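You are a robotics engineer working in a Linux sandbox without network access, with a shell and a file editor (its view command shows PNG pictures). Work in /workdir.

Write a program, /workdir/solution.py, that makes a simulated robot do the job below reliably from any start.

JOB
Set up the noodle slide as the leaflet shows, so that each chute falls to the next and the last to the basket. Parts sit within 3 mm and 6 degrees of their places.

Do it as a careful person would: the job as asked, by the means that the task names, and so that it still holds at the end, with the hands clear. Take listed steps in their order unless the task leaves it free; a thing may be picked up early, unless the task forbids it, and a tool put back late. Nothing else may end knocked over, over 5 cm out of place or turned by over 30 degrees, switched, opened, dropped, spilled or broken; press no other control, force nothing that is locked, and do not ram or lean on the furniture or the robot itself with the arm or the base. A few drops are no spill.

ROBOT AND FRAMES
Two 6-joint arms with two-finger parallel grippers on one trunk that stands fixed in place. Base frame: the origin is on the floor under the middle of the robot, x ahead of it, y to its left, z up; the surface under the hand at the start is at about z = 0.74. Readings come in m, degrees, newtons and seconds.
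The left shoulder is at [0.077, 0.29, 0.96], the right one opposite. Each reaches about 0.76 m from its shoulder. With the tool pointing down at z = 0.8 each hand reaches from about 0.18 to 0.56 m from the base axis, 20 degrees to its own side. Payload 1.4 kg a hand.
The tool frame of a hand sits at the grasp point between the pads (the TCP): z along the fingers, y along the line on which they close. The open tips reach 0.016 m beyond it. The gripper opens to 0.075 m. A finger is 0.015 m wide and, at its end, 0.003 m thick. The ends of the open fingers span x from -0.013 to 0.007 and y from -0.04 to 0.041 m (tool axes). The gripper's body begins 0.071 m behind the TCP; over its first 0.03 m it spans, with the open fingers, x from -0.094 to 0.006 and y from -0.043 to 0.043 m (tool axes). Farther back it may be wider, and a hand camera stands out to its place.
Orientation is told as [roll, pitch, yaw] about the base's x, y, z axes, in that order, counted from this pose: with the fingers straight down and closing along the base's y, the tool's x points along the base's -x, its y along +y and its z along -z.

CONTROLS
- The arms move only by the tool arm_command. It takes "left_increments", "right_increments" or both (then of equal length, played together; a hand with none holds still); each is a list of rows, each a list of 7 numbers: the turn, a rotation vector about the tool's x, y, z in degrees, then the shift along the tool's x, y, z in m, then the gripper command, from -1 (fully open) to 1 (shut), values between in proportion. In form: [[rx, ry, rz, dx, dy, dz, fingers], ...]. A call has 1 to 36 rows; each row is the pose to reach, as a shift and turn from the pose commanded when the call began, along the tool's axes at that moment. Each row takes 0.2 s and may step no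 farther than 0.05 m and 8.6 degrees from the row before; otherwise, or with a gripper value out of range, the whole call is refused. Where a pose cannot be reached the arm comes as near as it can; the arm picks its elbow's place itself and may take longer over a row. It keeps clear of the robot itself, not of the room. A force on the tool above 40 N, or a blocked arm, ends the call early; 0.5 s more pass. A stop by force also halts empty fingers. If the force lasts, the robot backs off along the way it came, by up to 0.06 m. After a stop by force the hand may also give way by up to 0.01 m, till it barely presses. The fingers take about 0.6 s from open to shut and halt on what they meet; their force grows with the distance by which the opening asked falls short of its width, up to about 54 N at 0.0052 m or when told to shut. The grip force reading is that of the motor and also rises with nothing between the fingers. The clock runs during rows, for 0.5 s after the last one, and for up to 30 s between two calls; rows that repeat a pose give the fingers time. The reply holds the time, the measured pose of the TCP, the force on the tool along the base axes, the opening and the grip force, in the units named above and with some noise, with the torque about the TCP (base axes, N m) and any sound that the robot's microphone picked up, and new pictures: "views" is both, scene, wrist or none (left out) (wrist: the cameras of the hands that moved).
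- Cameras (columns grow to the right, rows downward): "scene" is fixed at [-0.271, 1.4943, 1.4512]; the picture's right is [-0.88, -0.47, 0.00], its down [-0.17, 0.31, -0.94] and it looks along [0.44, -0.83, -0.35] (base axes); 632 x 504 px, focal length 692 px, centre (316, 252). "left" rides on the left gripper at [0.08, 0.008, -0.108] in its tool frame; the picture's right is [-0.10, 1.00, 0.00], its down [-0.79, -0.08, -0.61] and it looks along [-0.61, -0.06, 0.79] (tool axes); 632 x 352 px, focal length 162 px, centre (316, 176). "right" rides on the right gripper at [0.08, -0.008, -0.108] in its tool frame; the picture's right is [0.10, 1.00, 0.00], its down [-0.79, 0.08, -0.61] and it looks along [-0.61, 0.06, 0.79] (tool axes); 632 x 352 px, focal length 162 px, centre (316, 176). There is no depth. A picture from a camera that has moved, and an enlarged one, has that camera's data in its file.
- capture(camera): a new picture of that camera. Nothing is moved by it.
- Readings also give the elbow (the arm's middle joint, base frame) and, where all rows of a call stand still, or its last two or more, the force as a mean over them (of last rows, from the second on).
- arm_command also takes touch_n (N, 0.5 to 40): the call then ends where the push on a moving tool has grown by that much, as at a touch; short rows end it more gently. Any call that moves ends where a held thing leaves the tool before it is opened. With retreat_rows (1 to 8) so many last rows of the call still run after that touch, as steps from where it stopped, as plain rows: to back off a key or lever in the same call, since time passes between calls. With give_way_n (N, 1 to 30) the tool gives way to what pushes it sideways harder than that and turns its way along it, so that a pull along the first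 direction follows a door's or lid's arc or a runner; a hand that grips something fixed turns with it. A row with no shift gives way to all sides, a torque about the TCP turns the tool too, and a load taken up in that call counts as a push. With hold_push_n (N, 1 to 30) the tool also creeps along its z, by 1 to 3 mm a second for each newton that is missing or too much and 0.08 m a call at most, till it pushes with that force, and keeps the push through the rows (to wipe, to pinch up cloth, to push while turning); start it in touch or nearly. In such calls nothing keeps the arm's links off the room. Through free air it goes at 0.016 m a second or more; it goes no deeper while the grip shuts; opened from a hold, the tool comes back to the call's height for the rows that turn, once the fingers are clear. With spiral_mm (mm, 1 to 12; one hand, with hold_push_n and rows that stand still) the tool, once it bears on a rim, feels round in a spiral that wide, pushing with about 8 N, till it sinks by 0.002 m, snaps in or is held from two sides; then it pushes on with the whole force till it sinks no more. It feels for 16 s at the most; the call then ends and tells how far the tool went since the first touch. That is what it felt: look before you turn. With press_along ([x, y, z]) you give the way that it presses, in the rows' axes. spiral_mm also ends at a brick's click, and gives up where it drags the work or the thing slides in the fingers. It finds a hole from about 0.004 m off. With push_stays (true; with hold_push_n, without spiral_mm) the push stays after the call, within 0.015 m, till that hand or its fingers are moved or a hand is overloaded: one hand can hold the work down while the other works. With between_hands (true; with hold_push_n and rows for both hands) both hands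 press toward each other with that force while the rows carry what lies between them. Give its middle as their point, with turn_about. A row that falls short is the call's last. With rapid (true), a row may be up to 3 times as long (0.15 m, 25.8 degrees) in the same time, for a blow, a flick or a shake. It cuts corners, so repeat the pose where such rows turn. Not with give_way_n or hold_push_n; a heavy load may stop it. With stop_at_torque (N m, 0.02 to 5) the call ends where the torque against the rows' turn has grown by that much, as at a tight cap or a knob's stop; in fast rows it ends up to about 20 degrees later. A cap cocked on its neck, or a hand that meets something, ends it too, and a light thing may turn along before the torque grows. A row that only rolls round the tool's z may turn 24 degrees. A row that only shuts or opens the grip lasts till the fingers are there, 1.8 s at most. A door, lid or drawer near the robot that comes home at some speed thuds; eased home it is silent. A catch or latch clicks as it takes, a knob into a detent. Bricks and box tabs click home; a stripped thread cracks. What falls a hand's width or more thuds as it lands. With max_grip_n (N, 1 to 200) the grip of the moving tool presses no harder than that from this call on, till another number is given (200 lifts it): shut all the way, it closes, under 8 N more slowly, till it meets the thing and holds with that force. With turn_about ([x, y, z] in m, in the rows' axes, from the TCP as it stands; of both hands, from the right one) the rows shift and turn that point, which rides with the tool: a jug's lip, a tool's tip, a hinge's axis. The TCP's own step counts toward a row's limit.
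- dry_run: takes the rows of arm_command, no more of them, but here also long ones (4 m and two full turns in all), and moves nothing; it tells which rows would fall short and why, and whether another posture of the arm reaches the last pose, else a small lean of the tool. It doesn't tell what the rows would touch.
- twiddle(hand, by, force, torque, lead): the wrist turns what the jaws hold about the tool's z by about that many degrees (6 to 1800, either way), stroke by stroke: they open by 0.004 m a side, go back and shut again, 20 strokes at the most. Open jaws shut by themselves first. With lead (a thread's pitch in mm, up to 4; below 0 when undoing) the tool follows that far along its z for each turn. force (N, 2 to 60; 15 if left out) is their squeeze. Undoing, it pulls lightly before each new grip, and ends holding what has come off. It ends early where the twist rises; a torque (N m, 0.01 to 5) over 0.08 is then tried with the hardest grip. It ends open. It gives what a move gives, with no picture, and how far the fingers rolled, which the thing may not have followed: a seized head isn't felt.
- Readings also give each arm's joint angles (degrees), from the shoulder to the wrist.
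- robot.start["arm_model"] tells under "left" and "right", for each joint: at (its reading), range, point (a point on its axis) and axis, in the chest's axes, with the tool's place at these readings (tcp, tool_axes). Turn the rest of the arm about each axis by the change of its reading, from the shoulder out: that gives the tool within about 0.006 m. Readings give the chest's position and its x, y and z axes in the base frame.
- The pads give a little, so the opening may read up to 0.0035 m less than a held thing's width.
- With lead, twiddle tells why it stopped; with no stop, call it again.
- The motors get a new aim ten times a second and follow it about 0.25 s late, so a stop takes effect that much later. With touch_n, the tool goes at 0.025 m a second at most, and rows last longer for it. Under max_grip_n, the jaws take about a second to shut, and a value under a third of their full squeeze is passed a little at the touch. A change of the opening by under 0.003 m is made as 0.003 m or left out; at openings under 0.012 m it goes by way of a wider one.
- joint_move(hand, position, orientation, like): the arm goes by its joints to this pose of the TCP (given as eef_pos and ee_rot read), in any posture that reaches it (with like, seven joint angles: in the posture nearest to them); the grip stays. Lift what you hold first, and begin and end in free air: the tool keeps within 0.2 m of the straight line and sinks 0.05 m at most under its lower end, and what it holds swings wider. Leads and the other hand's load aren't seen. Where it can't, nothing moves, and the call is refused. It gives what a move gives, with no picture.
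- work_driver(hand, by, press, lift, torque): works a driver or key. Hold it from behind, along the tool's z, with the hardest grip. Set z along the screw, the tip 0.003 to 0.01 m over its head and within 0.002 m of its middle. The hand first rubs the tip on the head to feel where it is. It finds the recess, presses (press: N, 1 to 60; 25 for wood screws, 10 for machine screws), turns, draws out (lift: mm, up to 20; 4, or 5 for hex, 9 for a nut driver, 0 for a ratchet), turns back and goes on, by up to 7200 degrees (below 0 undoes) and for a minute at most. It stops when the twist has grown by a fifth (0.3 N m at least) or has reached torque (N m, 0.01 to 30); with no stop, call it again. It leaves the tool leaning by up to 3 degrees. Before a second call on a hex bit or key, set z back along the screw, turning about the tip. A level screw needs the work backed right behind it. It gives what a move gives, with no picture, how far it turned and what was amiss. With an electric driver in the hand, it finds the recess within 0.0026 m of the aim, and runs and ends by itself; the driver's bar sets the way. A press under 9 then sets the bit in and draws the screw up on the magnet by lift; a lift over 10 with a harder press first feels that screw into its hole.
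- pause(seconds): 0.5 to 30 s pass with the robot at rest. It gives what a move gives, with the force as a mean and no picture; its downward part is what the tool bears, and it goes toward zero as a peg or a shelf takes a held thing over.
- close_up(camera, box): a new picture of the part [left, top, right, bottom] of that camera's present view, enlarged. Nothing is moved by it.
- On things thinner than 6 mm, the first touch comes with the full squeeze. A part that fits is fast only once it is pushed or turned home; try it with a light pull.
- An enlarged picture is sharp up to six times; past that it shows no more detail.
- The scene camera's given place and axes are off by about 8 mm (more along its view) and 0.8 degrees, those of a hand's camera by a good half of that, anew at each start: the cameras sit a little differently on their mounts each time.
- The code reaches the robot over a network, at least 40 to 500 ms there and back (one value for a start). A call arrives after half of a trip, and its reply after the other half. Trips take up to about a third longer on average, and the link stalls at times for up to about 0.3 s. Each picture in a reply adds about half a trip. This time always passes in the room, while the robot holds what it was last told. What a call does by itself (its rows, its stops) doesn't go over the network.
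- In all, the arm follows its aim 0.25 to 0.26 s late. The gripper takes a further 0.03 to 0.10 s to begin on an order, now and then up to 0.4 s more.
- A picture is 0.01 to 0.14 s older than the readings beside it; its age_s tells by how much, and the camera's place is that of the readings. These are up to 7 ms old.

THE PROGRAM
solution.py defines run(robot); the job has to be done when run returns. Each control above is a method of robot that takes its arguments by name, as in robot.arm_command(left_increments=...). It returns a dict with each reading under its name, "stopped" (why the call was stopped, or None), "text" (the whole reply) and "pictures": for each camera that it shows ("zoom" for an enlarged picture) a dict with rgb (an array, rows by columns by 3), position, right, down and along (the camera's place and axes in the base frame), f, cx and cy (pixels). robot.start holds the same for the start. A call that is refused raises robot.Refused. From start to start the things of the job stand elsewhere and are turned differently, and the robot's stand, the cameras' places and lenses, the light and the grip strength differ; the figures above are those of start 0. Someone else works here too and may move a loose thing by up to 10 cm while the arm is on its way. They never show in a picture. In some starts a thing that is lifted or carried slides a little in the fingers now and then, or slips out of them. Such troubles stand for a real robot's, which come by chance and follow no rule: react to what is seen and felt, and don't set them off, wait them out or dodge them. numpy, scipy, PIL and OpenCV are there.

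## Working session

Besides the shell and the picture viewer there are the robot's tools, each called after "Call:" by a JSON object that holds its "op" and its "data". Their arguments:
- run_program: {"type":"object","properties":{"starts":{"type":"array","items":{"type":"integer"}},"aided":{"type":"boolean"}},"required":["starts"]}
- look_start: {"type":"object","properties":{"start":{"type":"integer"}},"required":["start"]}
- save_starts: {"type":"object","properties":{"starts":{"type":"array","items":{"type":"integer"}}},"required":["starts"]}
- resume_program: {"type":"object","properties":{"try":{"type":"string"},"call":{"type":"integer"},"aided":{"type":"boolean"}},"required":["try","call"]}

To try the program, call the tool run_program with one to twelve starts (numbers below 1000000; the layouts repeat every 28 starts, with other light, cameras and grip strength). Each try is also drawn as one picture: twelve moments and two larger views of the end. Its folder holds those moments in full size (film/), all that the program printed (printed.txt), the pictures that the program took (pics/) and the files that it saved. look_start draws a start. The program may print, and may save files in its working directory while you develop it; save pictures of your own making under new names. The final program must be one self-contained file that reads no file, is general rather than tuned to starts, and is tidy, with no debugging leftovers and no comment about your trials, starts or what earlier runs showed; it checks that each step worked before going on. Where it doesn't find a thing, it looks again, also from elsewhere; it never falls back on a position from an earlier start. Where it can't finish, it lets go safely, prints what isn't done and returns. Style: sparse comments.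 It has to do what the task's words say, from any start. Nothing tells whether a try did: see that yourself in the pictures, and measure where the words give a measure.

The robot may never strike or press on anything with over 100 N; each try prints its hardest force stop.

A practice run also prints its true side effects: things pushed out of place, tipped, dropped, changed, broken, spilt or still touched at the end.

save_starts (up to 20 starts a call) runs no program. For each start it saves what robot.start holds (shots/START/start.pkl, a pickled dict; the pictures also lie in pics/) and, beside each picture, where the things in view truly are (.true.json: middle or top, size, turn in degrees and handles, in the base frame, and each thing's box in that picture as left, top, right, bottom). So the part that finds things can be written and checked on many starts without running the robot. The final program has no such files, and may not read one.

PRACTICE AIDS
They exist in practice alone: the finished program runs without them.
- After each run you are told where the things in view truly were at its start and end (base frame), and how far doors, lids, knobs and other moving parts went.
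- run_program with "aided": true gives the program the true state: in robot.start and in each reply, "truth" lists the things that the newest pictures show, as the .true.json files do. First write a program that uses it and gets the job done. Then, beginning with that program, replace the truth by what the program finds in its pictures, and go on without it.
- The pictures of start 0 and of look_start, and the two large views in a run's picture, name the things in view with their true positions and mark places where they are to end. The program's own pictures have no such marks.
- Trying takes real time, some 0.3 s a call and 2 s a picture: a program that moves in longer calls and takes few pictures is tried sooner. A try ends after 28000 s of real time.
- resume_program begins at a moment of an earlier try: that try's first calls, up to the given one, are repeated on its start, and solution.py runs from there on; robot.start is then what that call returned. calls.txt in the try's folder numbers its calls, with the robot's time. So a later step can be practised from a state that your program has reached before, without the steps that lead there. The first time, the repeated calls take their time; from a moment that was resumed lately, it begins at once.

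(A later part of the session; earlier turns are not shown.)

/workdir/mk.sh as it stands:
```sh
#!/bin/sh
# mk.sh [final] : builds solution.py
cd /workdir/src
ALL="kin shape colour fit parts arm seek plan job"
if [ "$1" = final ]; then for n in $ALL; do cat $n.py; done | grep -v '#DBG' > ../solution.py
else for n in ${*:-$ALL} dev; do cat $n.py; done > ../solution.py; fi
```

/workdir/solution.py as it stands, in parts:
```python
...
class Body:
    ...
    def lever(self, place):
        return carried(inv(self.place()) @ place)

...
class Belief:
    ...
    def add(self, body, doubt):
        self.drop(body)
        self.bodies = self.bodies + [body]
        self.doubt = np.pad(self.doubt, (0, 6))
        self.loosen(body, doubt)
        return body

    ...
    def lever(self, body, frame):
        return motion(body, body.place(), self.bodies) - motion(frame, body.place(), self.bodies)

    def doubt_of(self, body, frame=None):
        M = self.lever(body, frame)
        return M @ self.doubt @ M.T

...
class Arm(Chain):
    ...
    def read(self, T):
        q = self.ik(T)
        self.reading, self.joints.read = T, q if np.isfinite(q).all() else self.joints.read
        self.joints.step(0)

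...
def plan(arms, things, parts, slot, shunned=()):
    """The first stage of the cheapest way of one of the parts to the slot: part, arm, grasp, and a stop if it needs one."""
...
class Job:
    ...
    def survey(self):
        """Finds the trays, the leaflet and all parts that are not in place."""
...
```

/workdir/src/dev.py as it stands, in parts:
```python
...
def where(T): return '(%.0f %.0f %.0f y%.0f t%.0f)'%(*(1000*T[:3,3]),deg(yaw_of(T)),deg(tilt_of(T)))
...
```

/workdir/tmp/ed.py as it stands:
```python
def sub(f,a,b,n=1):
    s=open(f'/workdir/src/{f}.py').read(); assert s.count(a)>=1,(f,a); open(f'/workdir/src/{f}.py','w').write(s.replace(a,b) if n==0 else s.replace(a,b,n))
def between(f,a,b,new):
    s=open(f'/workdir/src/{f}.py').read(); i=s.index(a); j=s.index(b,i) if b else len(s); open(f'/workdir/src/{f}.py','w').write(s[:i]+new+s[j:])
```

```bash
cd /workdir && cat lg && cat sm && N=80 W=200 ./lg 036:175 1 5000 'DROP|SETBACK|Not in|survey|post'
```

```text
#!/bin/bash
# lg RUN:START from to [regex] : log lines by call number
d=runs/${1/:/_start}
awk -v a=$2 -v b=$3 '{n=substr($1,2)+0; if(n>=a&&n<=b)print}' /workdir/$d/log.txt | grep -v 'stops so far' | grep -E "${4:-.}" | sed -E 's/^\[([0-9]+) p[0-9]+ [0-9]+s\] +/\1 /; s/ +/ /g; s/\[ /[/g; s/ \]/]/g' | cut -c1-${W:-150} | head -${N:-45}
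#!/bin/bash
# sm RUN : setbacks of each start
for d in /workdir/runs/$1_start*; do echo "== ${d##*start} $(tail -1 $d/log.txt | cut -d']' -f1)] $(grep -E 'SETBACK|GONE|LAG|Error' $d/log.txt | sed -E 's/^\[([0-9]+) p[0-9]+ [0-9]+s\] +(SETBACK )?(the )?/\1 /' | cut -c1-50 | head -14 | tr '\n' ';')"; done
57 stock post 0.11 455
57 stock post 0.11 461
57 stock post 0.08 412
57 find post 0.95(387 -381 746 y-1 t0)* 0.95(388 -261 746 y2 t0)* 0.94(387 -321 746 y-1 t0)* 0.93(485 -441 746 y18 t0)* 0.92(452 -322 746 y-0 t0)* 0.90(601 -246 740 y77 t0)*
59 WILL DROP ['pump', 'post']
69 DROP pump (534 -272 788 y90 t1)
71 SETBACK dropped 
101 stock post 0.1 486
101 stock post 0.12 509
101 stock post 0.11 454
101 find post 0.98(388 -261 746 y0 t0)* 0.96(486 -440 745 y17 t0)* 0.96(388 -381 746 y-1 t0)* 0.88(452 -321 745 y31 t0)* 0.87(601 -245 740 y-13 t0)* 0.85(388 -321 746 y47 t0)*
197 near post 0.83 78
197 near post 0.0 1
245 near post 0.98 49
245 near post 0.88 59
245 near post 0.9 59
245 near post 0.82 68
322 aim 5 post right 0.0 (388 -261 746 y0 t0) lean 22.55 26.0 False
327 near post 0.96 133
327 near post 0.99 70
327 near post 0.8 126
327 PICK 5 post right 0.0 (385 -261 747 y0 t1) lean 22.07 26.0 False
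334 put post slot 0.04
397 stock post 0.88 468
397 seated? post [-0.2 0.2 0.4 -0. 0. 0.2] 0.89 469 ERR(0 -1 0 y-1 t0/0)
397 aim 6 post right 0.0 (388 -381 746 y-1 t0) lean 22.31 26.0 False
401 near post 0.99 89
401 near post 0.78 64
401 near post 0.75 120
401 PICK 6 post right 0.0 (385 -382 747 y-0 t1) lean 21.99 26.0 False
408 put post slot 0.17
439 stock post 0.95 476
439 seated? post [-0.4 -0.3 0.4 0.1 -0.1 0.1] 0.95 464 ERR(-0 -1 0 y-1 t0/0)
439 aim 7 post right 0.0 (452 -321 745 y31 t0) lean 22.38 26.0 False
443 near post 0.98 54
443 near post 0.77 53
443 PICK 7 post right 0.0 (450 -322 747 y-0 t1) lean 21.98 26.0 False
450 put post slot 0.14
451 DROP post (452 -321 790 y-0 t0)
453 SETBACK dropped 
483 seated? post [-0.4 0.1 0.4 0.1 -0. 0.2] 0.91 441 ERR(0 -0 0 y-1 t0/0)
483 seated? post [-0.5 -0.1 0.3 0. -0.2 -0.1] 0.96 482 ERR(0 -1 0 y-1 t0/0)
483 stock post 0.11 402
483 stock post 0.27 523
483 find post 0.96(602 -245 740 y79 t0)* 0.94(486 -441 745 y17 t0)* 0.93(388 -321 746 y0 t0)* 0.78(662 282 754 y-100 t90) 0.77(478 304 760 y65 t102)* 0.67(464 305 761 y38 t95)
483 aim 7 post right 0.0 (388 -321 746 y0 t0) lean 22.28 26.0 False
485 PICK 7 post right 0.0 (385 -320 747 y0 t1) lean 21.91 26.0 False
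492 put post slot 0.14
528 stock post 0.95 502
528 seated? post [-0.2 0.2 0.6 0.2 -0.1 -0.3] 0.96 506 ERR(-1 0 1 y-1 t0/0)
532 near post 0.0 1
568 aim 9 post right 0.0 (602 -245 740 y79 t0) lean 22.45 26.0 False
572 PICK 9 post right 0.0 (601 -245 740 y79 t0) lean 22.38 26.0 False
579 put post slot 0.14
685 SETBACK the post does not go in 
686 put post slot 0.14
719 stock post 0.95 483
719 seated? post [-0.1 0. 0.1 -0.3 0.1 -1.3] 0.98 482 ERR(-0 0 0 y-0 t0/0)
719 aim 10 post right 0.15 (486 -441 745 y17 t0) lean 37.53 26.0 False
723 PICK 10 post right 0.15 (484 -442 746 y19 t0) lean 37.76 26.0 False
730 put post slot 0.13
758 stock post 0.96 480
758 seated? post [-0.1 -0.3 -0. -0.2 0.2 -0.4] 0.96 473 ERR(0 -0 0 y0 t0/0)
763 near post 0.91 58
888 SETBACK the chute does not go in 
990 SETBACK the chute does not go in 
1052 aim 12 post left 27.09 (478 304 760 y65 t102) lean 34.79 26.0 False
1056 SETBACK the post is not where it was 
1086 seated? post [-0.3 0.1 0.6 0.1 -0.3 -0.1] 0.84 214 ERR(0 0 1 y-0 t0/0)
1086 seated? post [-0.6 -0.2 0.4 -0. -0.2 0.7] 0.95 292 ERR(1 2 0 y1 t0/0)
1086 seated? post [-0.3 0.1 0.6 -0.3 -0.2 0.3] 0.9 297 ERR(2 -0 1 y0 t0/0)
1086 seated? post [-0.1 -0.1 -0. 0.1 0. -3.1] 0.89 327 ERR(1 1 0 y-2 t0/0)
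1086 seated? post [-0.1 -0.1 -0.1 0.5 0.2 -0.2] 0.92 450 ERR(2 0 1 y0 t0/0)
1086 stock post 0.34 408
1086 find post 0.71(663 280 753 y-95 t90)* 0.65(612 241 771 y-135 t105) 0.58(631 263 750 y-179 t79)
1086 aim 12 post left inf (638 307 739 y73 t1) lean 22.2 41.0 (451 380 745 y0 t0)
1088 PICK 12 post left inf (639 307 736 y73 t1) lean 19.55 41.0 (451 380 745 y0 t0)
1095 put post (451 380 745 y0 t0) 0.14
1104 aim 12 post left 14.88 (663 280 753 y-95 t90) lean 45.0 62.0 (490 169 759 y-90 t90)
1106 SETBACK the post is not where it was 
```

```bash
cd /workdir && N=100 W=190 ./lg 036:175 445 700 | head -100; cat src/xp.py; ls runs/036_start175 | head; cat runs/036_start175/printed.txt | tail -30 | cut -c1-200
```

```text
445 close 0.89 175 [0.1 0.1 -0.9 0. -0.1 -0.4] (450 -322 746 y-0 t0) ERR(-6 -1 1 y-1 t0/0)
447 reach [2.6 1.7 -0.8 0.3 -0.3 -0.1] [0.2 0.9 0.1 -0.2 0.3 0.2]
448 width 25.9 26.0
449 gripped 0.93 [0.1 -1.8 -0.6 -0. 0. 0.3] [0.7 0.2 0.3 0.2 0.4 0.7]
450 put post slot 0.14
450 go right 3 0.02 (431 -153 825 y-5 t158)
451 DROP post (452 -321 790 y-0 t0)
453 SETBACK dropped 
453 go left 1 0.02 (350 435 1173 y25 t105)
454 go right 2 0.02 (350 -435 1173 y-25 t105)
456 scene 0.96 369 (433 -66 740 y177 t0)
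456 go left 1 0.02 (364 46 1010 y0 t165)
458 go left 1 0.02 (429 163 1010 y0 t165)
460 go left 1 0.02 (331 276 1010 y-0 t165)
462 go left 1 0.02 (516 356 1010 y0 t162)
464 go left 1 0.02 (316 391 1010 y0 t165)
466 go left 1 0.02 (435 499 1010 y-0 t165)
468 go left 1 0.02 (350 435 1173 y25 t105)
469 go right 1 0.02 (305 -75 1010 y-0 t165)
470 NOTE None ['heard: thud, thud']
471 go right 1 0.02 (431 -165 1010 y0 t165)
473 go right 1 0.02 (351 -280 1010 y0 t165)
475 go right 1 0.02 (509 -340 1010 y0 t162)
477 go right 1 0.02 (363 -408 1010 y0 t165)
479 go right 1 0.02 (419 -539 1010 y0 t162)
481 go right 1 0.02 (350 -435 1173 y-25 t105)
483 seated? pump [-0.8 0.4 -0.1 -0. -0.1 -0.3] 0.95 249 ERR(-1 0 -0 y-0 t0/0)
483 seated? basket [-1.2 0.8 0.9 0.3 0.3 -0.2] 0.95 513 ERR(0 1 1 y-0 t0/0)
483 seated? cup [-0.8 1.2 0.1 -0.1 -0.7 -1.] 0.92 544 ERR(-0 -0 -0 y-4 t1/0)
483 seated? cup [-0.9 0. -0.2 0. -0.7 1.] 0.95 357 ERR(-0 0 -0 y-6 t1/0)
483 seated? dish [-0.1 0.1 0.6 -0.3 0.3 0.4] 0.95 361 ERR(0 -1 1 y-6 t0/0)
483 seated? post [-0.4 0.1 0.4 0.1 -0. 0.2] 0.91 441 ERR(0 -0 0 y-1 t0/0)
483 seated? post [-0.5 -0.1 0.3 0. -0.2 -0.1] 0.96 482 ERR(0 -1 0 y-1 t0/0)
483 snug/proud 0.1 0.09 [-2.5 -0.3 16.2 -0.1 -0.9 0.1]
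483 stock post 0.11 402
483 snug/proud 0.1 0.11 [-1.6 -0.4 13.4 -0.1 -5.2 3.]
483 stock lowest chute 0.11 1442
483 snug/proud 0.21 0.21 [0. -0.1 -0. -1. 2.3 0.3]
483 stock post 0.27 523
483 snug/proud 0.18 0.19 [0.7 -0.2 10.7 0.7 -0.1 0.1]
483 stock riser 0.18 513
483 find red tray 0.95(465 -391 740 y-0 t1)* 0.58(466 -352 739 y-1 t1) 0.44(466 -451 739 y-0 t1)
483 find brown tray 0.97(455 283 740 y2 t0)* 0.54(454 333 738 y1 t1) 0.51(453 349 739 y2 t1)
483 find leaflet 0.97(642 -46 745 y3 t2)* 0.70(647 -109 743 y4 t2) 0.69(646 -94 743 y4 t1)
483 find chute 0.91(383 216 746 y-88 t1)* 0.90(458 218 747 y-88 t0)* 0.90(639 307 739 y73 t1)*
483 find post 0.96(602 -245 740 y79 t0)* 0.94(486 -441 745 y17 t0)* 0.93(388 -321 746 y0 t0)* 0.78(662 282 754 y-100 t90) 0.77(478 304 760 y65 t102)* 0.67(464 305 761 y38 t95)
483 find cup
483 find basket
483 find pump
483 find spout 0.91(505 -369 745 y43 t0)* 0.46(505 -369 745 y-77 t0)
483 find dish
483 find riser 0.85(541 -457 746 y-0 t0)*
483 aim 7 post right 0.0 (388 -321 746 y0 t0) lean 22.28 26.0 False
483 go right 1 0.02 (368 -320 880 y0 t180)
485 inspect 0.87 141 [-3. 0.5 0.9 -0.1 0.4 -0.9] (385 -320 747 y-0 t1) ERR(-5 0 2 y-1 t0/0)
485 PICK 7 post right 0.0 (385 -320 747 y0 t1) lean 21.91 26.0 False
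485 go right 1 0.02 (364 -321 825 y-3 t159)
487 close 0.92 185 [0.7 -1.3 -1. 0.1 -0.1 -0.5] (386 -322 746 y-0 t0) ERR(-5 -1 1 y-0 t0/0)
489 reach [2.8 1.2 -0.3 0.3 -0.6 -0.] [0.4 -1.7 0.3 0. 0. 0.1]
490 width 25.9 26.0
491 gripped 0.63 [-0.3 1.1 -0.1 0.3 0.3 -0.4] [0.3 0.1 0.3 0.2 0.4 0.7]
492 put post slot 0.14
492 go right 3 0.02 (430 -153 825 y-6 t158)
493 lookouts 131 [1. 1.] (np.float64(2.8), np.float64(1.0), np.float64(1.1), array([-280., 235., 163.]))
493 go left 1 0.02 (276 65 900 y-5 t142)
499 in hand 1 [0.68 0.63 0.64] 3 0.88 [0.3 0. -0.3 -0. -0.1 -0.1]
499 measured 0.91/388 0.96/1546 [0.1 0.1 0.1 0.1 0.2 0.6] ERR(-1 -1 0 y-1 t1/1)
500 rehearse 22.0 [-3. -0.6 23.9 0.1 0.5 0.4] False [-0.6 -0.2 2.7]
501 rehearse 16.5 [0.4 -0.5 15.3 0. 0. 0.2] False [-1. -1.3 2.1]
504 in hand 1 [0.72 0.67 0.68] 3 0.94 [-0.1 0.1 0.2 -0.3 0. 0.1]
504 measured 0.93/320 0.94/695 [0.1 0.1 0.1 0.1 0.2 0.6] ERR(-1 -1 1 y-1 t0/0)
505 rehearse 16.5 [0.6 0.8 16.6 -0. -0.2 0.1] False [-1. -0.2 1.2]
506 rehearse 16.5 [-0.1 0.1 17.6 -0. -0.3 -0.] True [0.4 -0.5 2.]
507 creep 13.5 [-0.9 0.4 13.6 -0. -0.2 0.1] [-0.5 0. 1.9]
508 rehearse 16.5 [1.2 -0.4 17.1 -0.1 0.1 -0.2] False [-0.1 -0.1 1.6]
509 rehearse 16.5 [0.6 -1.5 17.2 -0.1 0.1 -0.2] False [0.6 0.8 0.9]
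510 rehearse 16.5 [0.8 -1. 16.4 -0.1 0.1 -0.2] False [-0.8 0.2 2.4]
511 rehearse 16.5 [-0.8 0.2 16.2 0. -0.1 -0.] False [0. -0.8 1.5]
512 rehearse 16.5 [0.2 1.1 16.1 0. -0.1 -0.] False [0.1 0.6 1.5]
513 rehearse 16.5 [0.5 -0.4 17.1 0. -0.1 -0.2] True [0.2 0. 2.4]
514 creep 13.5 [0.5 -0.1 13.2 0. -0.1 -0.2] [-0.4 -0.3 1.2]
515 step 10.5 [0. -1.1 10.6 -0.1 -0. -0.3] [-1.1 0.6 1.6]
516 step 7.5 [-0.2 -1.4 7.4 -0.1 0.1 -0.3] [0.2 1.1 1.8]
517 step 4.5 [-0.5 -1. 4.5 -0.2 0.2 -0.3] [-0.1 -0.2 2.2]
518 step 1.5 [-0.6 -1.1 1.5 -0.1 0.1 -0.3] [-0.9 -0.4 1.5]
519 step -1.5 [-0.8 -1.3 0.1 -0.1 0.1 -0.3] [-0.9 0.1 7.6]
520 in hand 1 [0.72 0.67 0.67] 3 0.9 [-0.2 -0.1 0.3 -0.1 0.1 0.1]
520 pressed [-0.7 -1.3 -0.1 -0.1 0.1 -0.3] -0.05
523 in hand 1 [0.73 0.68 0.69] 3 0.96 [-0.2 -0. 0.3 -0.1 0.1 0.]
523 measured 0.94/338 0.94/660 [0.2 0.1 0.1 0.1 0.2 0.6] ERR(-2 -1 1 y-1 t0/0)
523 pressed [-0.1 -0.3 0.7 -0.1 -0.1 -0.] 0.7
528 snug/proud 0.72 0.72 [-0.1 0.2 0.6 0.2 -0.2 -0.2]
528 stock post 0.95 502
528 seated? post [-0.2 0.2 0.6 0.2 -0.1 -0.3] 0.96 506 ERR(-1 0 1 y-1 t0/0)
528 aim 8 lowest chute right 0.48 (383 216 746 y-88 t1) lean 42.41 40.0 False
528 go left 1 0.02 (350 435 1173 y25 t105)
529 go right 2 0.02 (373 200 880 y58 t150)
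531 inspect 0.94 368 [-2.8 -0. 3.7 0.5 1.1 0.2] (383 219 750 y-88 t1) ERR(1 2 5 y-0 t1/0)
532 near chute 0.95 346
532 near post 0.0 1


_follow=Arm.follow
def follow(self,*legs,pace=0.03,rest=4,**o):
    d=DEV.get('drop')
    if not(self.held and d==self.held and pace==0.03): return _follow(self,*legs,pace=pace,rest=rest,**o)
    DEV['drop']=None; rows=[self.aim]
    for leg in legs: rows+=self.rows(rows[-1],leg,pace)
    k=max(1,int(DEV['rng'].uniform(0.05,0.55)*len(rows))); self.send(rows[1:k+1]+[rows[k]]*2)
    say('DROP',self.held.kind.name,where(self.held.place())); self.opening=min(OPEN,self.width+0.008); self.send([self.aim]*3); self.opening=0; self.send([self.aim]*5)
    raise Setback('dropped')
Arm.follow=follow
_pick=Job.pick
def pick(self,arm,part,g):
    if 'rng' not in DEV:
        DEV['rng']=np.random.default_rng(int(1e4*abs(self.base.T[0,3]))); DEV['todo']=['pump']+[str(k) for k in DEV['rng'].permutation(['post','chute','cup','basket','post','chute'])[:1]]; say('WILL DROP',DEV['todo'])
    _pick(self,arm,part,g)
    if arm.held and part.kind.name in DEV['todo'] and DEV['rng'].uniform()<{'post':0.4,'chute':0.5}.get(part.kind.name,1): DEV['todo'].remove(part.kind.name); DEV['drop']=part
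Job.pick=pick
PATIENCE=16
MOST_SURVEYS=11
calls.pkl
calls.txt
film
film.png
log.txt
pics
printed.txt
snaps.pkl
solution.py
Not in place: post, highest chute, riser, spout
```

```bash
cd /workdir && N=70 W=150 ./lg 036:175 568 690 | head -70
```

```text
568 snug/proud 0.76 0.76 [0.3 -0.3 0.2 -0.1 0.1 -0.1]
568 stock lowest chute 0.89 1111
568 seated? lowest chute [0.2 -0.2 0.2 -0.2 0.1 -0.] 0.89 1119 ERR(1 -1 1 y-0 t0/0)
568 aim 9 post right 0.0 (602 -245 740 y79 t0) lean 22.45 26.0 False
568 go left 1 0.02 (350 435 1173 y25 t105)
569 go right 2 0.02 (582 -247 880 y6 t165)
571 inspect 0.98 121 [-0. 1. 0.2 0.1 0. -0.2] (601 -245 740 y79 t0) ERR(-5 -2 0 y-0 t0/0)
572 near spout 0.98 158
572 PICK 9 post right 0.0 (601 -245 740 y79 t0) lean 22.38 26.0 False
572 go right 1 0.02 (579 -242 818 y-14 t158)
574 close 0.97 171 [0.6 0.1 0.8 -0.1 0.1 0.] (601 -244 741 y79 t0) ERR(-5 -1 1 y-0 t0/0)
576 reach [2.3 0.4 -2.7 -0.3 -0.6 -0.2] [0.6 0.2 -0.7 0. 0.2 -0.1]
577 width 25.9 26.0
578 gripped 0.9 [0.3 -0.9 -1.4 -0.2 0.1 -0.1] [0.1 0.4 0.2 0.3 0.2 0.7]
579 put post slot 0.14
579 go right 2 0.02 (531 -97 874 y-5 t158)
580 lookouts 190 [1. 1.] (np.float64(3.9), np.float64(1.0), np.float64(1.2), array([-236., 198., 88.]))
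580 go left 1 0.02 (425 83 894 y-5 t134)
586 in hand 1 [0.74 0.69 0.7] 3 0.92 [-0.1 0.1 0.1 0. -0. -0.1]
586 measured 0.95/360 0.93/351 0.97/660 [0.1 0.1 0.1 0.2 0.2 0.9] ERR(-1 -1 1 y-1 t0/0)
587 rehearse 22.0 [-2.1 -1.2 23.6 0.1 0.5 0.1] False [1.7 0.6 0.7]
588 rehearse 16.5 [0.6 0.6 16.6 -0. -0. 0.1] False [0.2 -0.3 0.3]
591 in hand 1 [0.76 0.71 0.71] 3 0.96 [-0.1 -0.1 0.2 0.1 0.1 0.1]
591 measured 0.93/329 0.92/275 0.99/384 [0.1 0.1 0.1 0.2 0.1 0.7] ERR(-0 -1 0 y-1 t0/0)
592 rehearse 16.5 [-1.2 1.9 17. -0.2 -0. 0.2] False [1.5 0.4 1.5]
593 rehearse 16.5 [-0.2 -0.1 16.7 -0.2 -0.1 -0.1] True [-0.3 0.1 0.7]
594 creep 13.5 [-0.8 -0.3 13.6 -0.2 -0.1 -0.1] [-0.9 -1.3 0.6]
595 step 10.5 [-0.3 -0.5 11.8 -0.2 0. -0.1] [-4.9 -2.4 1.5]
596 step 7.5 [-0.4 -0.2 11.4 -0.2 -0.2 -0.1] [2.6 1.9 8.4]
597 step 4.5 [-0.3 -0.5 11.1 -0.2 -0.3 -0.1] [1.4 1.6 10.5]
598 in hand 1 [0.75 0.7 0.7] 3 0.97 [-0.2 0. 0.5 -0. 0.2 0.]
598 pressed [0. -0.4 10.9 -0.1 -0.2 -0.1] 10.88
598 BLOCKED [-0.78 -0.27] [0. 0.]
600 rehearse 16.5 [0.8 -0.5 17.7 -0.2 -0.2 -0.1] False [-0.7 -0.6 1.5]
603 in hand 1 [0.75 0.7 0.7] 3 0.92 [-0.3 0. 0.5 -0. 0.2 0.1]
603 measured 0.94/328 0.94/301 0.99/400 [0.1 0.1 0.1 0.2 0.1 0.8] ERR(-1 -2 1 y-1 t0/0)
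604 rehearse 16.5 [1.6 -2.4 16.8 -0.2 -0.2 -0.3] False [0.3 0.4 2.2]
605 rehearse 16.5 [-1.5 -1.3 14.5 -0.4 0.1 -0.1] False [0.6 0.9 0.7]
606 rehearse 16.5 [-0.1 -0.7 16. -0.1 0. -0.1] True [1.4 0.4 1.1]
607 creep 13.5 [-0.8 -0.8 13.1 -0.1 0. -0.1] [-2.4 -0.7 0.5]
608 rehearse 16.5 [1.1 -0.3 17.7 -0. -0. -0.1] False [-1. -0.5 1.5]
609 rehearse 16.5 [-1.3 0.2 16.3 -0.1 0.1 0.] False [0. -0.3 0.8]
610 rehearse 16.5 [0.6 -0.1 17.3 -0. -0. -0.1] True [-0.7 -1.5 0.5]
611 creep 13.5 [0.2 0.2 14. -0. -0. -0.] [0.3 -0.2 1.6]
612 step 10.5 [0.4 -0.4 12.1 -0. -0. -0.2] [0.6 0.6 3.9]
613 step 7.5 [0.5 -0.3 11.6 -0. -0. -0.1] [-1.8 -0.9 7.4]
614 step 4.5 [0.4 -0.1 10.9 -0. 0. 0.] [-1. 0.4 11.6]
615 step 1.5 [0.7 -0.2 10.4 -0. -0.1 0.] [-0.2 0.2 14.1]
616 in hand 1 [0.76 0.7 0.7] 3 0.95 [-0.4 0. 0.5 0.1 0. 0.2]
616 pressed [0.9 -0.3 10.5 -0. -0. 0.1] 10.51
616 BLOCKED [0.69 0.72] [0. 0.]
618 rehearse 16.5 [-0.4 -1.4 15. -0.2 0.2 -0.1] False [3.1 1. -0.2]
619 rehearse 16.5 [0.4 -0.3 16. 0. 0. 0.] True [-1.8 -1.4 0.6]
622 in hand 1 [0.75 0.7 0.69] 3 0.97 [-0.3 0. 0.5 -0. 0.2 0.1]
622 measured 0.95/329 0.92/251 0.99/390 [0.1 0.1 0.1 0.2 0.1 0.8] ERR(0 1 0 y-1 t0/0)
623 rehearse 16.5 [-1.3 -0.7 15.8 -0.1 0.2 0.2] False [2.6 2. -0.2]
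624 rehearse 16.5 [0.9 0.5 18. 0. -0.1 0.3] False [-1.6 -0.9 1.]
625 rehearse 16.5 [0.7 0.6 18.5 0. -0.1 0.3] False [-0.4 0.2 1.7]
626 rehearse 16.5 [-0.8 -1.3 15.6 -0. 0.1 0.] False [1.7 0.8 0.9]
627 rehearse 16.5 [0.6 0.2 17.6 0.1 -0.1 -0.] True [-3.2 -1.2 0.4]
628 creep 13.5 [-0.2 0.3 13.9 0.1 -0.1 -0.] [1.4 -0.2 0.9]
629 step 10.5 [0.4 0.5 11.9 0.2 -0.2 0.] [3.5 1.9 6.6]
630 step 7.5 [0.2 0.9 11.7 0.2 -0.2 -0.] [1.7 0.1 6.3]
631 step 4.5 [0.3 0.4 11.1 0.3 -0.4 -0.1] [1.5 0.5 11.1]
632 in hand 1 [0.75 0.7 0.7] 3 0.94 [-0.4 0. 0.6 0. 0.2 0.2]
632 pressed [0.4 0.5 11.2 0.3 -0.3 -0.] 11.19
632 BLOCKED [0.29 -0.66] [0. 0.]
634 rehearse 16.5 [-0.5 -0.9 16.2 0.1 0.3 0.] False [3.6 0.9 0.9]
637 in hand 1 [0.75 0.7 0.7] 3 0.96 [-0.4 0. 0.5 -0. 0.2 0.2]
637 measured 0.95/335 0.91/255 0.99/389 [0.1 0.1 0.1 0.2 0.1 0.8] ERR(-0 0 0 y-0 t0/0)
```

```bash
cd /workdir && ./mk.sh final && wc -l solution.py && python3 -m py_compile solution.py && grep -nE '\b(say|snap|where|mmdeg|DEV|truth|open)\(' solution.py | head; grep -nE 'DEV|truth|DBG' solution.py | head; cat > tmp/lint.py <<'EOF'
import ast,sys,builtins
src=open('/workdir/solution.py').read(); t=ast.parse(src)
glob=set(dir(builtins))
for n in t.body:
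    if isinstance(n,(ast.FunctionDef,ast.ClassDef)): glob.add(n.name)
    elif isinstance(n,(ast.Import,ast.ImportFrom)):
        for a in n.names: glob.add((a.asname or a.name).split('.')[0])
    else:
        for m in ast.walk(n):
            if isinstance(m,ast.Name) and isinstance(m.ctx,ast.Store): glob.add(m.id)
loads={}
for m in ast.walk(t):
    if isinstance(m,ast.Name) and isinstance(m.ctx,ast.Load): loads[m.id]=loads.get(m.id,0)+1
    if isinstance(m,ast.Attribute) and isinstance(m.ctx,ast.Load): loads['.'+m.attr]=loads.get('.'+m.attr,0)+1
def funcs(n):
    for c in ast.iter_child_nodes(n):
        if isinstance(c,ast.FunctionDef): yield c
        elif isinstance(c,ast.ClassDef): yield from funcs(c)
for f in funcs(t):
    st=set();ld=set()
    for m in ast.walk(f):
        if isinstance(m,ast.Name): (st if isinstance(m.ctx,ast.Store) else ld).add(m.id)
        elif isinstance(m,ast.arg): st.add(m.arg)
        elif isinstance(m,ast.FunctionDef) and m is not f: st.add(m.name)
        elif isinstance(m,ast.ExceptHandler) and m.name: st.add(m.name)
    u=[s for s in st-ld if s not in('_','self')]
    if u: print('unused in',f.name,f.lineno,u)
    und=[s for s in ld-st-glob]
    if und: print('UNDEFINED in',f.name,f.lineno,und)
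    if f.name not in loads and '.'+f.name not in loads and not f.name.startswith('__') and f.name!='run': print('unused func',f.name)
print('unused globals',[g for g in glob-set(dir(builtins)) if g not in loads and g!='run'])
st={m.attr for m in ast.walk(t) if isinstance(m,ast.Attribute) and isinstance(m.ctx,ast.Store)}
print('attrs never read',[a for a in st if '.'+a not in loads])
EOF
python3 tmp/lint.py
```

```text
2141 solution.py
156:        bend = np.arccos(np.where(np.abs(k) < 1, k, np.nan))
246:    u, v, w = rays.astype(np.float32) @ (planes * np.where(volume < 0, -1, 1)[:, None]).transpose(0, 2, 1).astype(np.float32)
248:    reach = np.where(inside, np.abs(volume).astype(np.float32) / np.maximum(u + v + w, 1e-20), np.inf)
417:            step = 1 / np.where(np.abs(local) < 1e-9, 1e-9, local)
447:        face = np.where(facing[e, 0], 0, 1)
449:        normal *= np.where((normal * into).sum(1) > 0, -1, 1)[:, None]
481:        suits = np.where((at > before) & (at >= after), contrast ** 3 / (1 + contrast ** 3), 0)
491:        within = np.where(inner == OTHER, 0.5, np.maximum(own[:, k + 1:-5], 0.6 * own[:, 1:-5 - k] * self.rim[:, None]))
492:        foreign = 1 - own[:, k + 5:-1] * np.where(np.isin(inner, (WHITE, CREAM, BLACK)), 0.5, 1)
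493:        beyond = np.where(outer == OTHER, foreign, like[rows, k + 5:-1, self.outer])
unused func doubt_of
unused in candidates 1284 ['score']
unused in find_base 1672 ['count']
unused in advance 2076 ['cost']
unused globals []
attrs never read []
```

```bash
cd /workdir && N=90 W=150 ./lg 036:175 637 720 'BLOCK|measured|pressed|SETB|creep|put|go ' | head -70; grep -n "def doubt_of" -A8 src/*.py; grep -n "doubt_of" src/*.py; sed -n 1284,1310p solution.py | grep -n score; grep -n "count" solution.py | sed -n 1,20p; sed -n 2076,2100p solution.py
```

```text
637 measured 0.95/335 0.91/255 0.99/389 [0.1 0.1 0.1 0.2 0.1 0.8] ERR(-0 0 0 y-0 t0/0)
640 creep 13.5 [0.8 0.4 17. 0.2 -0.1 -0.1] [-0.5 0. 1.3]
641 creep 10.5 [0.3 1. 13.7 0.2 -0.1 -0.1] [-0.8 -0.7 1.9]
651 pressed [0.4 0.8 10.5 0.3 -0.3 -0.1] 10.55
651 BLOCKED [-1.63 1.68] [0. 0.]
656 measured 0.95/321 0.95/285 0.99/390 [0.1 0.1 0.1 0.2 0.1 0.9] ERR(-0 -0 1 y-0 t0/0)
660 creep 13.5 [0. -1.3 13.6 -0.1 0.2 0.] [0. -0.2 1.2]
664 creep 13.5 [0.4 0.7 14.4 0. -0.2 0.2] [-0.7 -0.5 1.8]
669 pressed [0.7 0.2 10.1 0.2 -0.4 0.1] 10.12
669 BLOCKED [1.92 -0.35] [0. 0.]
674 measured 0.93/332 0.90/273 0.99/379 [0.1 0.1 0.1 0.2 0.1 0.8] ERR(-0 -0 1 y-1 t0/0)
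679 creep 13.5 [0.2 0.5 14.8 0.3 -0.1 -0.2] [-0.7 0.3 0.6]
680 creep 10.5 [0.4 0.7 13. 0.3 -0.1 -0.1] [-0.7 -0.4 1.]
684 pressed [1.3 0.8 10.2 0.3 -0.3 -0.1] 10.19
684 BLOCKED [-0.58 -0.82] [0. 0.]
685 SETBACK the post does not go in 
686 put post slot 0.14
686 go left 1 0.02 (350 435 1173 y25 t105)
687 go right 1 0.02 (529 -96 875 y-4 t158)
688 go left 1 0.02 (424 84 894 y-5 t134)
694 measured 0.98/364 0.93/342 0.95/687 [0.1 0.1 0.1 0.2 0.2 0.9] ERR(-0 0 0 y-1 t0/0)
700 measured 0.95/324 0.92/265 0.99/389 [0.1 0.1 0.1 0.2 0.1 0.7] ERR(-1 0 0 y-1 t0/0)
711 pressed [-0.3 -0.1 0.2 0.1 0. 0.] 0.2
714 measured 0.94/324 0.94/180 0.99/395 [0.1 0.1 0.1 0.2 0.1 1.5] ERR(-1 0 0 y-1 t0/0)
714 pressed [-0.1 -0.1 0.2 0.2 -0.1 -0.6] 0.24
719 go left 1 0.02 (350 435 1173 y25 t105)
720 go right 2 0.02 (467 -434 880 y-18 t156)
src/fit.py:291:    def doubt_of(self, body, frame=None):
src/fit.py-292-        M = self.lever(body, frame)
src/fit.py-293-        return M @ self.doubt @ M.T
src/fit.py-294-
src/fit.py-295-    def hang(self, body, parent):
src/fit.py-296-        """Gives a body another parent, leaving it where it is."""
src/fit.py-297-        F = np.eye(len(self.doubt))
src/fit.py-298-        F[self.rows([body])] = self.lever(body, parent)
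src/fit.py-299-        self.doubt = F @ self.doubt @ F.T
src/fit.py:291:    def doubt_of(self, body, frame=None):
src/job.py:434:        say('  gripped', part.match, mmdeg(offset(inv(before), inv(part.T))), sd(self.belief.doubt_of(part, arm.fingers)))  #DBG
src/job.py:481:            say('  measured', *['%.2f/%d' % (b.match, b.seen) for b in [part] + supports], sd(self.belief.doubt_of(part, supports[0])), true_of(part, self.base))  #DBG
src/xa.py:71:            say('errors', deg(arm.joints.error), mmdeg(offset(arm.mount, arm.eye.camera.T)), sd(self.belief.doubt_of(arm.eye.camera, arm.hand)))
src/xa.py:80:        say('scene', self.base.match, self.base.seen, where(self.base.T), sd(self.belief.doubt_of(self.base)))
4:    for score, starts in survey.guesses(kind, rest, height):
438:        count = np.ceil(length / spacing).astype(int)
439:        e = np.repeat(edges, count)
440:        s = (np.arange(len(e)) - np.repeat(np.cumsum(count) - count, count) + 0.5) / np.repeat(count, count)
512:        """Neighbouring points err together, so each counts for less than one."""
1054:        count = int(length[-1]) + (3 if length[-1] > 0.7 else 1)
1055:        speed = np.minimum(np.minimum(np.arange(count) + 1, np.arange(count)[::-1] + 1), 3)
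1131:        """For each view: the block of cells it shows at this height, their pixels, and how much it counts there."""
1142:            total, count = np.zeros(self.size + (self.BINS + PAINTS,), np.float32), np.full(self.size, 0.02, np.float32)
1155:                count[block] += weight
1156:            self.layers[n] = np.ascontiguousarray(np.moveaxis(255 * total / count[..., None], 2, 0), np.uint8)
1187:        total, count = np.zeros(self.size, np.float32), np.full(self.size, 3, np.float32)
1200:                count[block] += weight
1201:        yield 0.0, total / count
1300:def find(survey, things, kind, count, enough):
1301:    """Adds up to `count` things of a kind; it is sought lying in other ways, on the base or leaning only if need be."""
1307:            if len(found) < count and part.match > least and part.seen > 30 and part not in found and overlap(part, found) < 0.1:
1312:        if len(found) < count:
1314:                      for part in candidates(survey, things + found, kind, rest, TABLE + height, tilt, count - len(found) + 3)]
1316:    if len(found) < count and loose:
1317:        for part in [part for part in parts if part not in found and overlap(part, found) < 0.1][:count - len(found) + 3]:
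    def advance(self, slot):
        self.checked = False
        for arm in self.arms:
            if arm.held:
                self.tries += 1
                if self.lost and self.tries < 3:
                    return self.check_base()
                return self.put(arm, slot, aside=self.lost or self.tries > (8 if slot.kind is RISER else 3))
        if self.stale:
            return self.survey()
        parts = [part for part in self.loose() if part.kind is slot.kind]
        astray = [part for part in parts if level_at(part.corners(), [self.base]) > TABLE and part.corners()[:, 2].min() > TABLE + 0.004]
        cost, stage = plan(self.arms, self.things, astray or parts, self.seat(slot), self.shunned)
        stage = stage or parts and make_room(self.arms, self.things, parts, self.seat(slot))
        if not stage:
            raise Setback('no %s within reach' % slot.kind.name)
        part, arm, g, self.stop = stage
        if part in self.belief.bodies:
            self.pick(arm, part, g)
        else:
            self.inspect(arm, part)

    def recover(self):
        """Gets the hands clear; with nothing in them, everything is looked at anew."""
        for arm in self.arms:
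```

```bash
cd /workdir && grep -n "score" src/seek.py; grep -n "def find_base" -A24 src/job.py | grep -n count; grep -n "cost" src/job.py
```

```text
67:    def scores(self, kind, rest, level):
103:        """The likeliest places, each with a score and its likeliest poses."""
105:        maps = self.poles(kind.shape.high[0], level) if standing else self.scores(kind, rest, level)
106:        yaws, scores = zip(*((yaw, ndimage.gaussian_filter(score, 0.7).astype(np.float16)) for yaw, score in maps))
107:        scores = np.array(scores)
108:        best = scores.max(0).astype(np.float32)
111:            near = scores[:, max(i - 4, 0):i + 5, max(j - 4, 0):j + 5].astype(np.float32)
186:    for score, starts in survey.guesses(kind, rest, height):
3:180-        labels, count = ndimage.label(ndimage.binary_opening(blue, np.ones((3, 3))))
5:182-        for label in 1 + np.argsort(-np.bincount(labels.ravel())[1:])[:2]:
570:                costs = np.array([rate(arm, tools, np.full(len(tools), o), kind.entry, solids) for o in openings]) + [[0], [2]]
571:                costs += 0.3 * norm(np.nan_to_num(arm.ik(tools))[:, 4:])
572:                if np.isfinite(costs.min()):
576:        o, n, k = np.unravel_index(costs.argmin(), (2,) + seats.shape[:2])
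578:        say('put', slot.name, 'slot' if stop is None else where(stop), costs.min())  #DBG
623:        cost, stage = plan(self.arms, self.things, astray or parts, self.seat(slot), self.shunned)
628:        say('PICK' if part in self.belief.bodies else '  aim', self.slots.index(slot), slot.name, arm.side, cost, where(part.T), 'lean', deg(np.arccos(-0.9999 * (part.T @ part.kind.grasps[g])[2, 2])), 1000 * part.kind.widths[g], self.stop is not None and where(self.stop))  #DBG
```

```bash
cd /workdir && sed -n 100,122p src/seek.py; sed -n 183,190p src/seek.py; sed -n 178,183p src/job.py; grep -n "guesses(" src/*.py; grep -n "plan(" src/*.py; sed -n 286,294p src/fit.py
```

```text
        yield 0.0, total / count

    def guesses(self, kind, rest, level):
        """The likeliest places, each with a score and its likeliest poses."""
        standing = kind is RISER and rest[2, 2] > 0.9
        maps = self.poles(kind.shape.high[0], level) if standing else self.scores(kind, rest, level)
        yaws, scores = zip(*((yaw, ndimage.gaussian_filter(score, 0.7).astype(np.float16)) for yaw, score in maps))
        scores = np.array(scores)
        best = scores.max(0).astype(np.float32)
        peaks = np.argwhere((best == ndimage.maximum_filter(best, 9)) & (best > 0.1))
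        for i, j in peaks[np.argsort(-best[tuple(peaks.T)])[:80]]:
            near = scores[:, max(i - 4, 0):i + 5, max(j - 4, 0):j + 5].astype(np.float32)
            by_yaw = near.max((1, 2))
            tops = np.flatnonzero((by_yaw == ndimage.maximum_filter(by_yaw, 5, mode='wrap')) & (by_yaw > 0.7 * best[i, j]))
            tops = tops[np.argsort(-by_yaw[tops])[:2]]
            cells = [np.unravel_index(near[k].argmax(), near.shape[1:]) + np.maximum((i - 4, j - 4), 0) for k in tops]
            yield best[i, j], [upright((*self.cells[tuple(c)], level), yaws[k]) @ rest for k, c in zip(tops, cells)]


def level_at(points, things):
    """The height of the highest floor under these points."""
    return TABLE + max([t.kind.floor for t in things
                        if (np.abs(apply(inv(t.T), points)[..., :2]) < t.shape.high[:2]).all(-1).any()] + [0])
def candidates(survey, things, kind, rest, height, tilt, most):
    """Parts fitted at the likeliest places. Any long edge looks like a lying riser, so each edge gets only one try."""
    tried, slender = [], kind is RISER and rest[2, 2] < 0.9
    for score, starts in survey.guesses(kind, rest, height):
        part = Part(kind, starts[0])
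        centre, leaning = apply(part.T, kind.shape.middle), tilt > 5
        level = height if leaning else level_at(centre if kind in STOCK else apply(part.T, kind.core), things)
        starts = [moved(T, (level - height) * EZ) for T in starts]
    def find_base(self, view):
        blue = likeness(view.smooth, view.grey)[..., BLUE] > 0.6
        labels, count = ndimage.label(ndimage.binary_opening(blue, np.ones((3, 3))))
        before, tries = self.belief.save(), []
        for label in 1 + np.argsort(-np.bincount(labels.ravel())[1:])[:2]:
            points = view.on_level(np.argwhere(labels == label)[:, ::-1], TABLE + 0.015)
src/seek.py:102:    def guesses(self, kind, rest, level):
src/seek.py:186:    for score, starts in survey.guesses(kind, rest, height):
src/job.py:623:        cost, stage = plan(self.arms, self.things, astray or parts, self.seat(slot), self.shunned)
src/plan.py:72:def plan(arms, things, parts, slot, shunned=()):
src/plan.py:103:        if plan(arms, [t for t in things if t is not other], parts, slot)[1]:
src/plan.py:106:                stage = plan(arms, things, [other], stop)[1]
        self.doubt[np.ix_(rows, rows)] += doubt

    def lever(self, body, frame):
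        return motion(body, body.place(), self.bodies) - motion(frame, body.place(), self.bodies)

    def doubt_of(self, body, frame=None):
        M = self.lever(body, frame)
        return M @ self.doubt @ M.T
```

```bash
cd /workdir && sed -n 68,112p src/plan.py; grep -n "lever(" src/*.py
```

```text
                    free[norm(places - places[k]) < 0.11] = 0
    return out


def plan(arms, things, parts, slot, shunned=()):
    """The first stage of the cheapest way of one of the parts to the slot: part, arm, grasp, and a stop if it needs one."""
    best = np.inf, None
    for rests, dearest, content in (0, 1, 1.5), (0, 9, HOP + 1), (1, 3, 3 * HOP), (4, 9, 0):
        for part in parts:
            kind, solids = part.kind, FURNITURE + [block for t in things if t is not part for block in t.solids()]
            poses = [part.place(), slot] + spots(part, things, kind.rests[kind is RISER:rests])
            costs = np.array([[grasp_costs(arm, kind, T, solids, dearest) for T in poses] for arm in arms])
            costs[:, 1] += 3 * HOP * kind.rough
            for arm, grasp in shunned:
                costs[arms.index(arm), 0] += 6 * (norm(offset(grasp, part.place() @ kind.grasps) * [30, 30, 30, 3, 3, 3]) < 1)
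            least = np.array([[by_family(kind, row) for row in rows] for rows in costs])
            stage = np.array([(least[:, [k]] + least).min((0, 2)) for k in range(len(poses))]) + HOP
            left = csgraph.dijkstra(np.where(np.isfinite(stage), stage, 0), indices=1)
            total = costs[:, :1] + least[..., kind.family] + np.r_[np.inf, left[1:]][:, None]
            a, k, g = np.unravel_index(total.argmin(), total.shape)
            best = min(best, (total[a, k, g], (part, arms[a], g, poses[k] if k > 1 else None)), key=lambda b: b[0])
            if rests and best[0] < content:
                break
        if best[0] < content:
            break
    return best


def make_room(arms, things, parts, slot):
    """The first stage of setting aside a loose thing that keeps the hands from the parts."""
    def away(T):
        return min(norm((T - part.T)[:2, 3]) for part in parts)

    others = [t for t in things if t.kind in STOCK and t.parent is None and t not in parts and away(t.T) < 0.15]
    for other in sorted(others, key=lambda t: away(t.T)):
        if plan(arms, [t for t in things if t is not other], parts, slot)[1]:
            stops = [T for T in spots(other, things, other.kind.rests[other.kind is RISER:][:1]) if away(T) > 0.15]
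            for stop in sorted(stops, key=away)[:5]:
                stage = plan(arms, things, [other], stop)[1]
                if stage:
                    return *stage[:3], stop if stage[3] is None else stage[3]


def in_sight(eyes, joint, inner, solids):
    """How much of a joint is seen from each eye; what lies within `inner` of it does not count as in the way."""
src/arm.py:35:    def lever(self, place):
src/fit.py:42:    def lever(self, place):
src/fit.py:211:            out[:, k:k + 6] = link.lever(place)
src/fit.py:288:    def lever(self, body, frame):
src/fit.py:292:        M = self.lever(body, frame)
src/fit.py:298:        F[self.rows([body])] = self.lever(body, parent)
```

```bash
cd /workdir/tmp && python3 - <<'EOF'
from ed import *
sub('plan',"            break\n    return best\n","            break\n    return best[1]\n")
sub('plan',"if t is not other], parts, slot)[1]:","if t is not other], parts, slot):")
sub('plan',"stage = plan(arms, things, [other], stop)[1]","stage = plan(arms, things, [other], stop)")
sub('job',"cost, stage = plan(self.arms","stage = plan(self.arms")
sub('job',"arm.side, cost, where(part.T)","arm.side, where(part.T)")
sub('job',"labels, count = ndimage.label(ndimage.binary_opening(blue, np.ones((3, 3))))","labels = ndimage.label(ndimage.binary_opening(blue, np.ones((3, 3))))[0]")
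sub('seek','"""The likeliest places, each with a score and its likeliest poses."""','"""The likeliest poses at each of the likeliest places."""')
sub('seek',"yield best[i, j], [upright","yield [upright")
sub('seek',"for score, starts in survey.guesses","for starts in survey.guesses")
sub('fit',"""    def doubt_of(self, body, frame=None):
        M = self.lever(body, frame)
        return M @ self.doubt @ M.T

""","""    def doubt_of(self, body, frame=None):  #DBG
        M = self.lever(body, frame)  #DBG
        return M @ self.doubt @ M.T  #DBG
  #DBG
""")
EOF
cd .. && ./mk.sh final && python3 tmp/lint.py && python3 -m py_compile solution.py && grep -n "guesses(\|plan(" tmp/*.py src/dev.py | head; cp solution.py tmp/final1.py
```

```text
unused globals []
attrs never read []
tmp/e3.py:14:    for score, starts in survey.guesses(kind, rest, height):
tmp/lo.py:13:            cost,step=plan(arms,things,parts,seat)
tmp/pc.py:22:            cost,step=plan(arms,things,[part],base.T@slots[n].home)
tmp/pl.py:38:            cost,step=plan(arms,things,parts,base.T@slot.home)
tmp/pm.py:24:        cost,step=plan(arms,things,[part],base.T@slots[n].home)
tmp/t2.py:13:print(plan(arms,things,[part],slot))
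tmp/t7.py:15:    t0=time.time(); cost,st=plan(arms,things,[part],slot)
```

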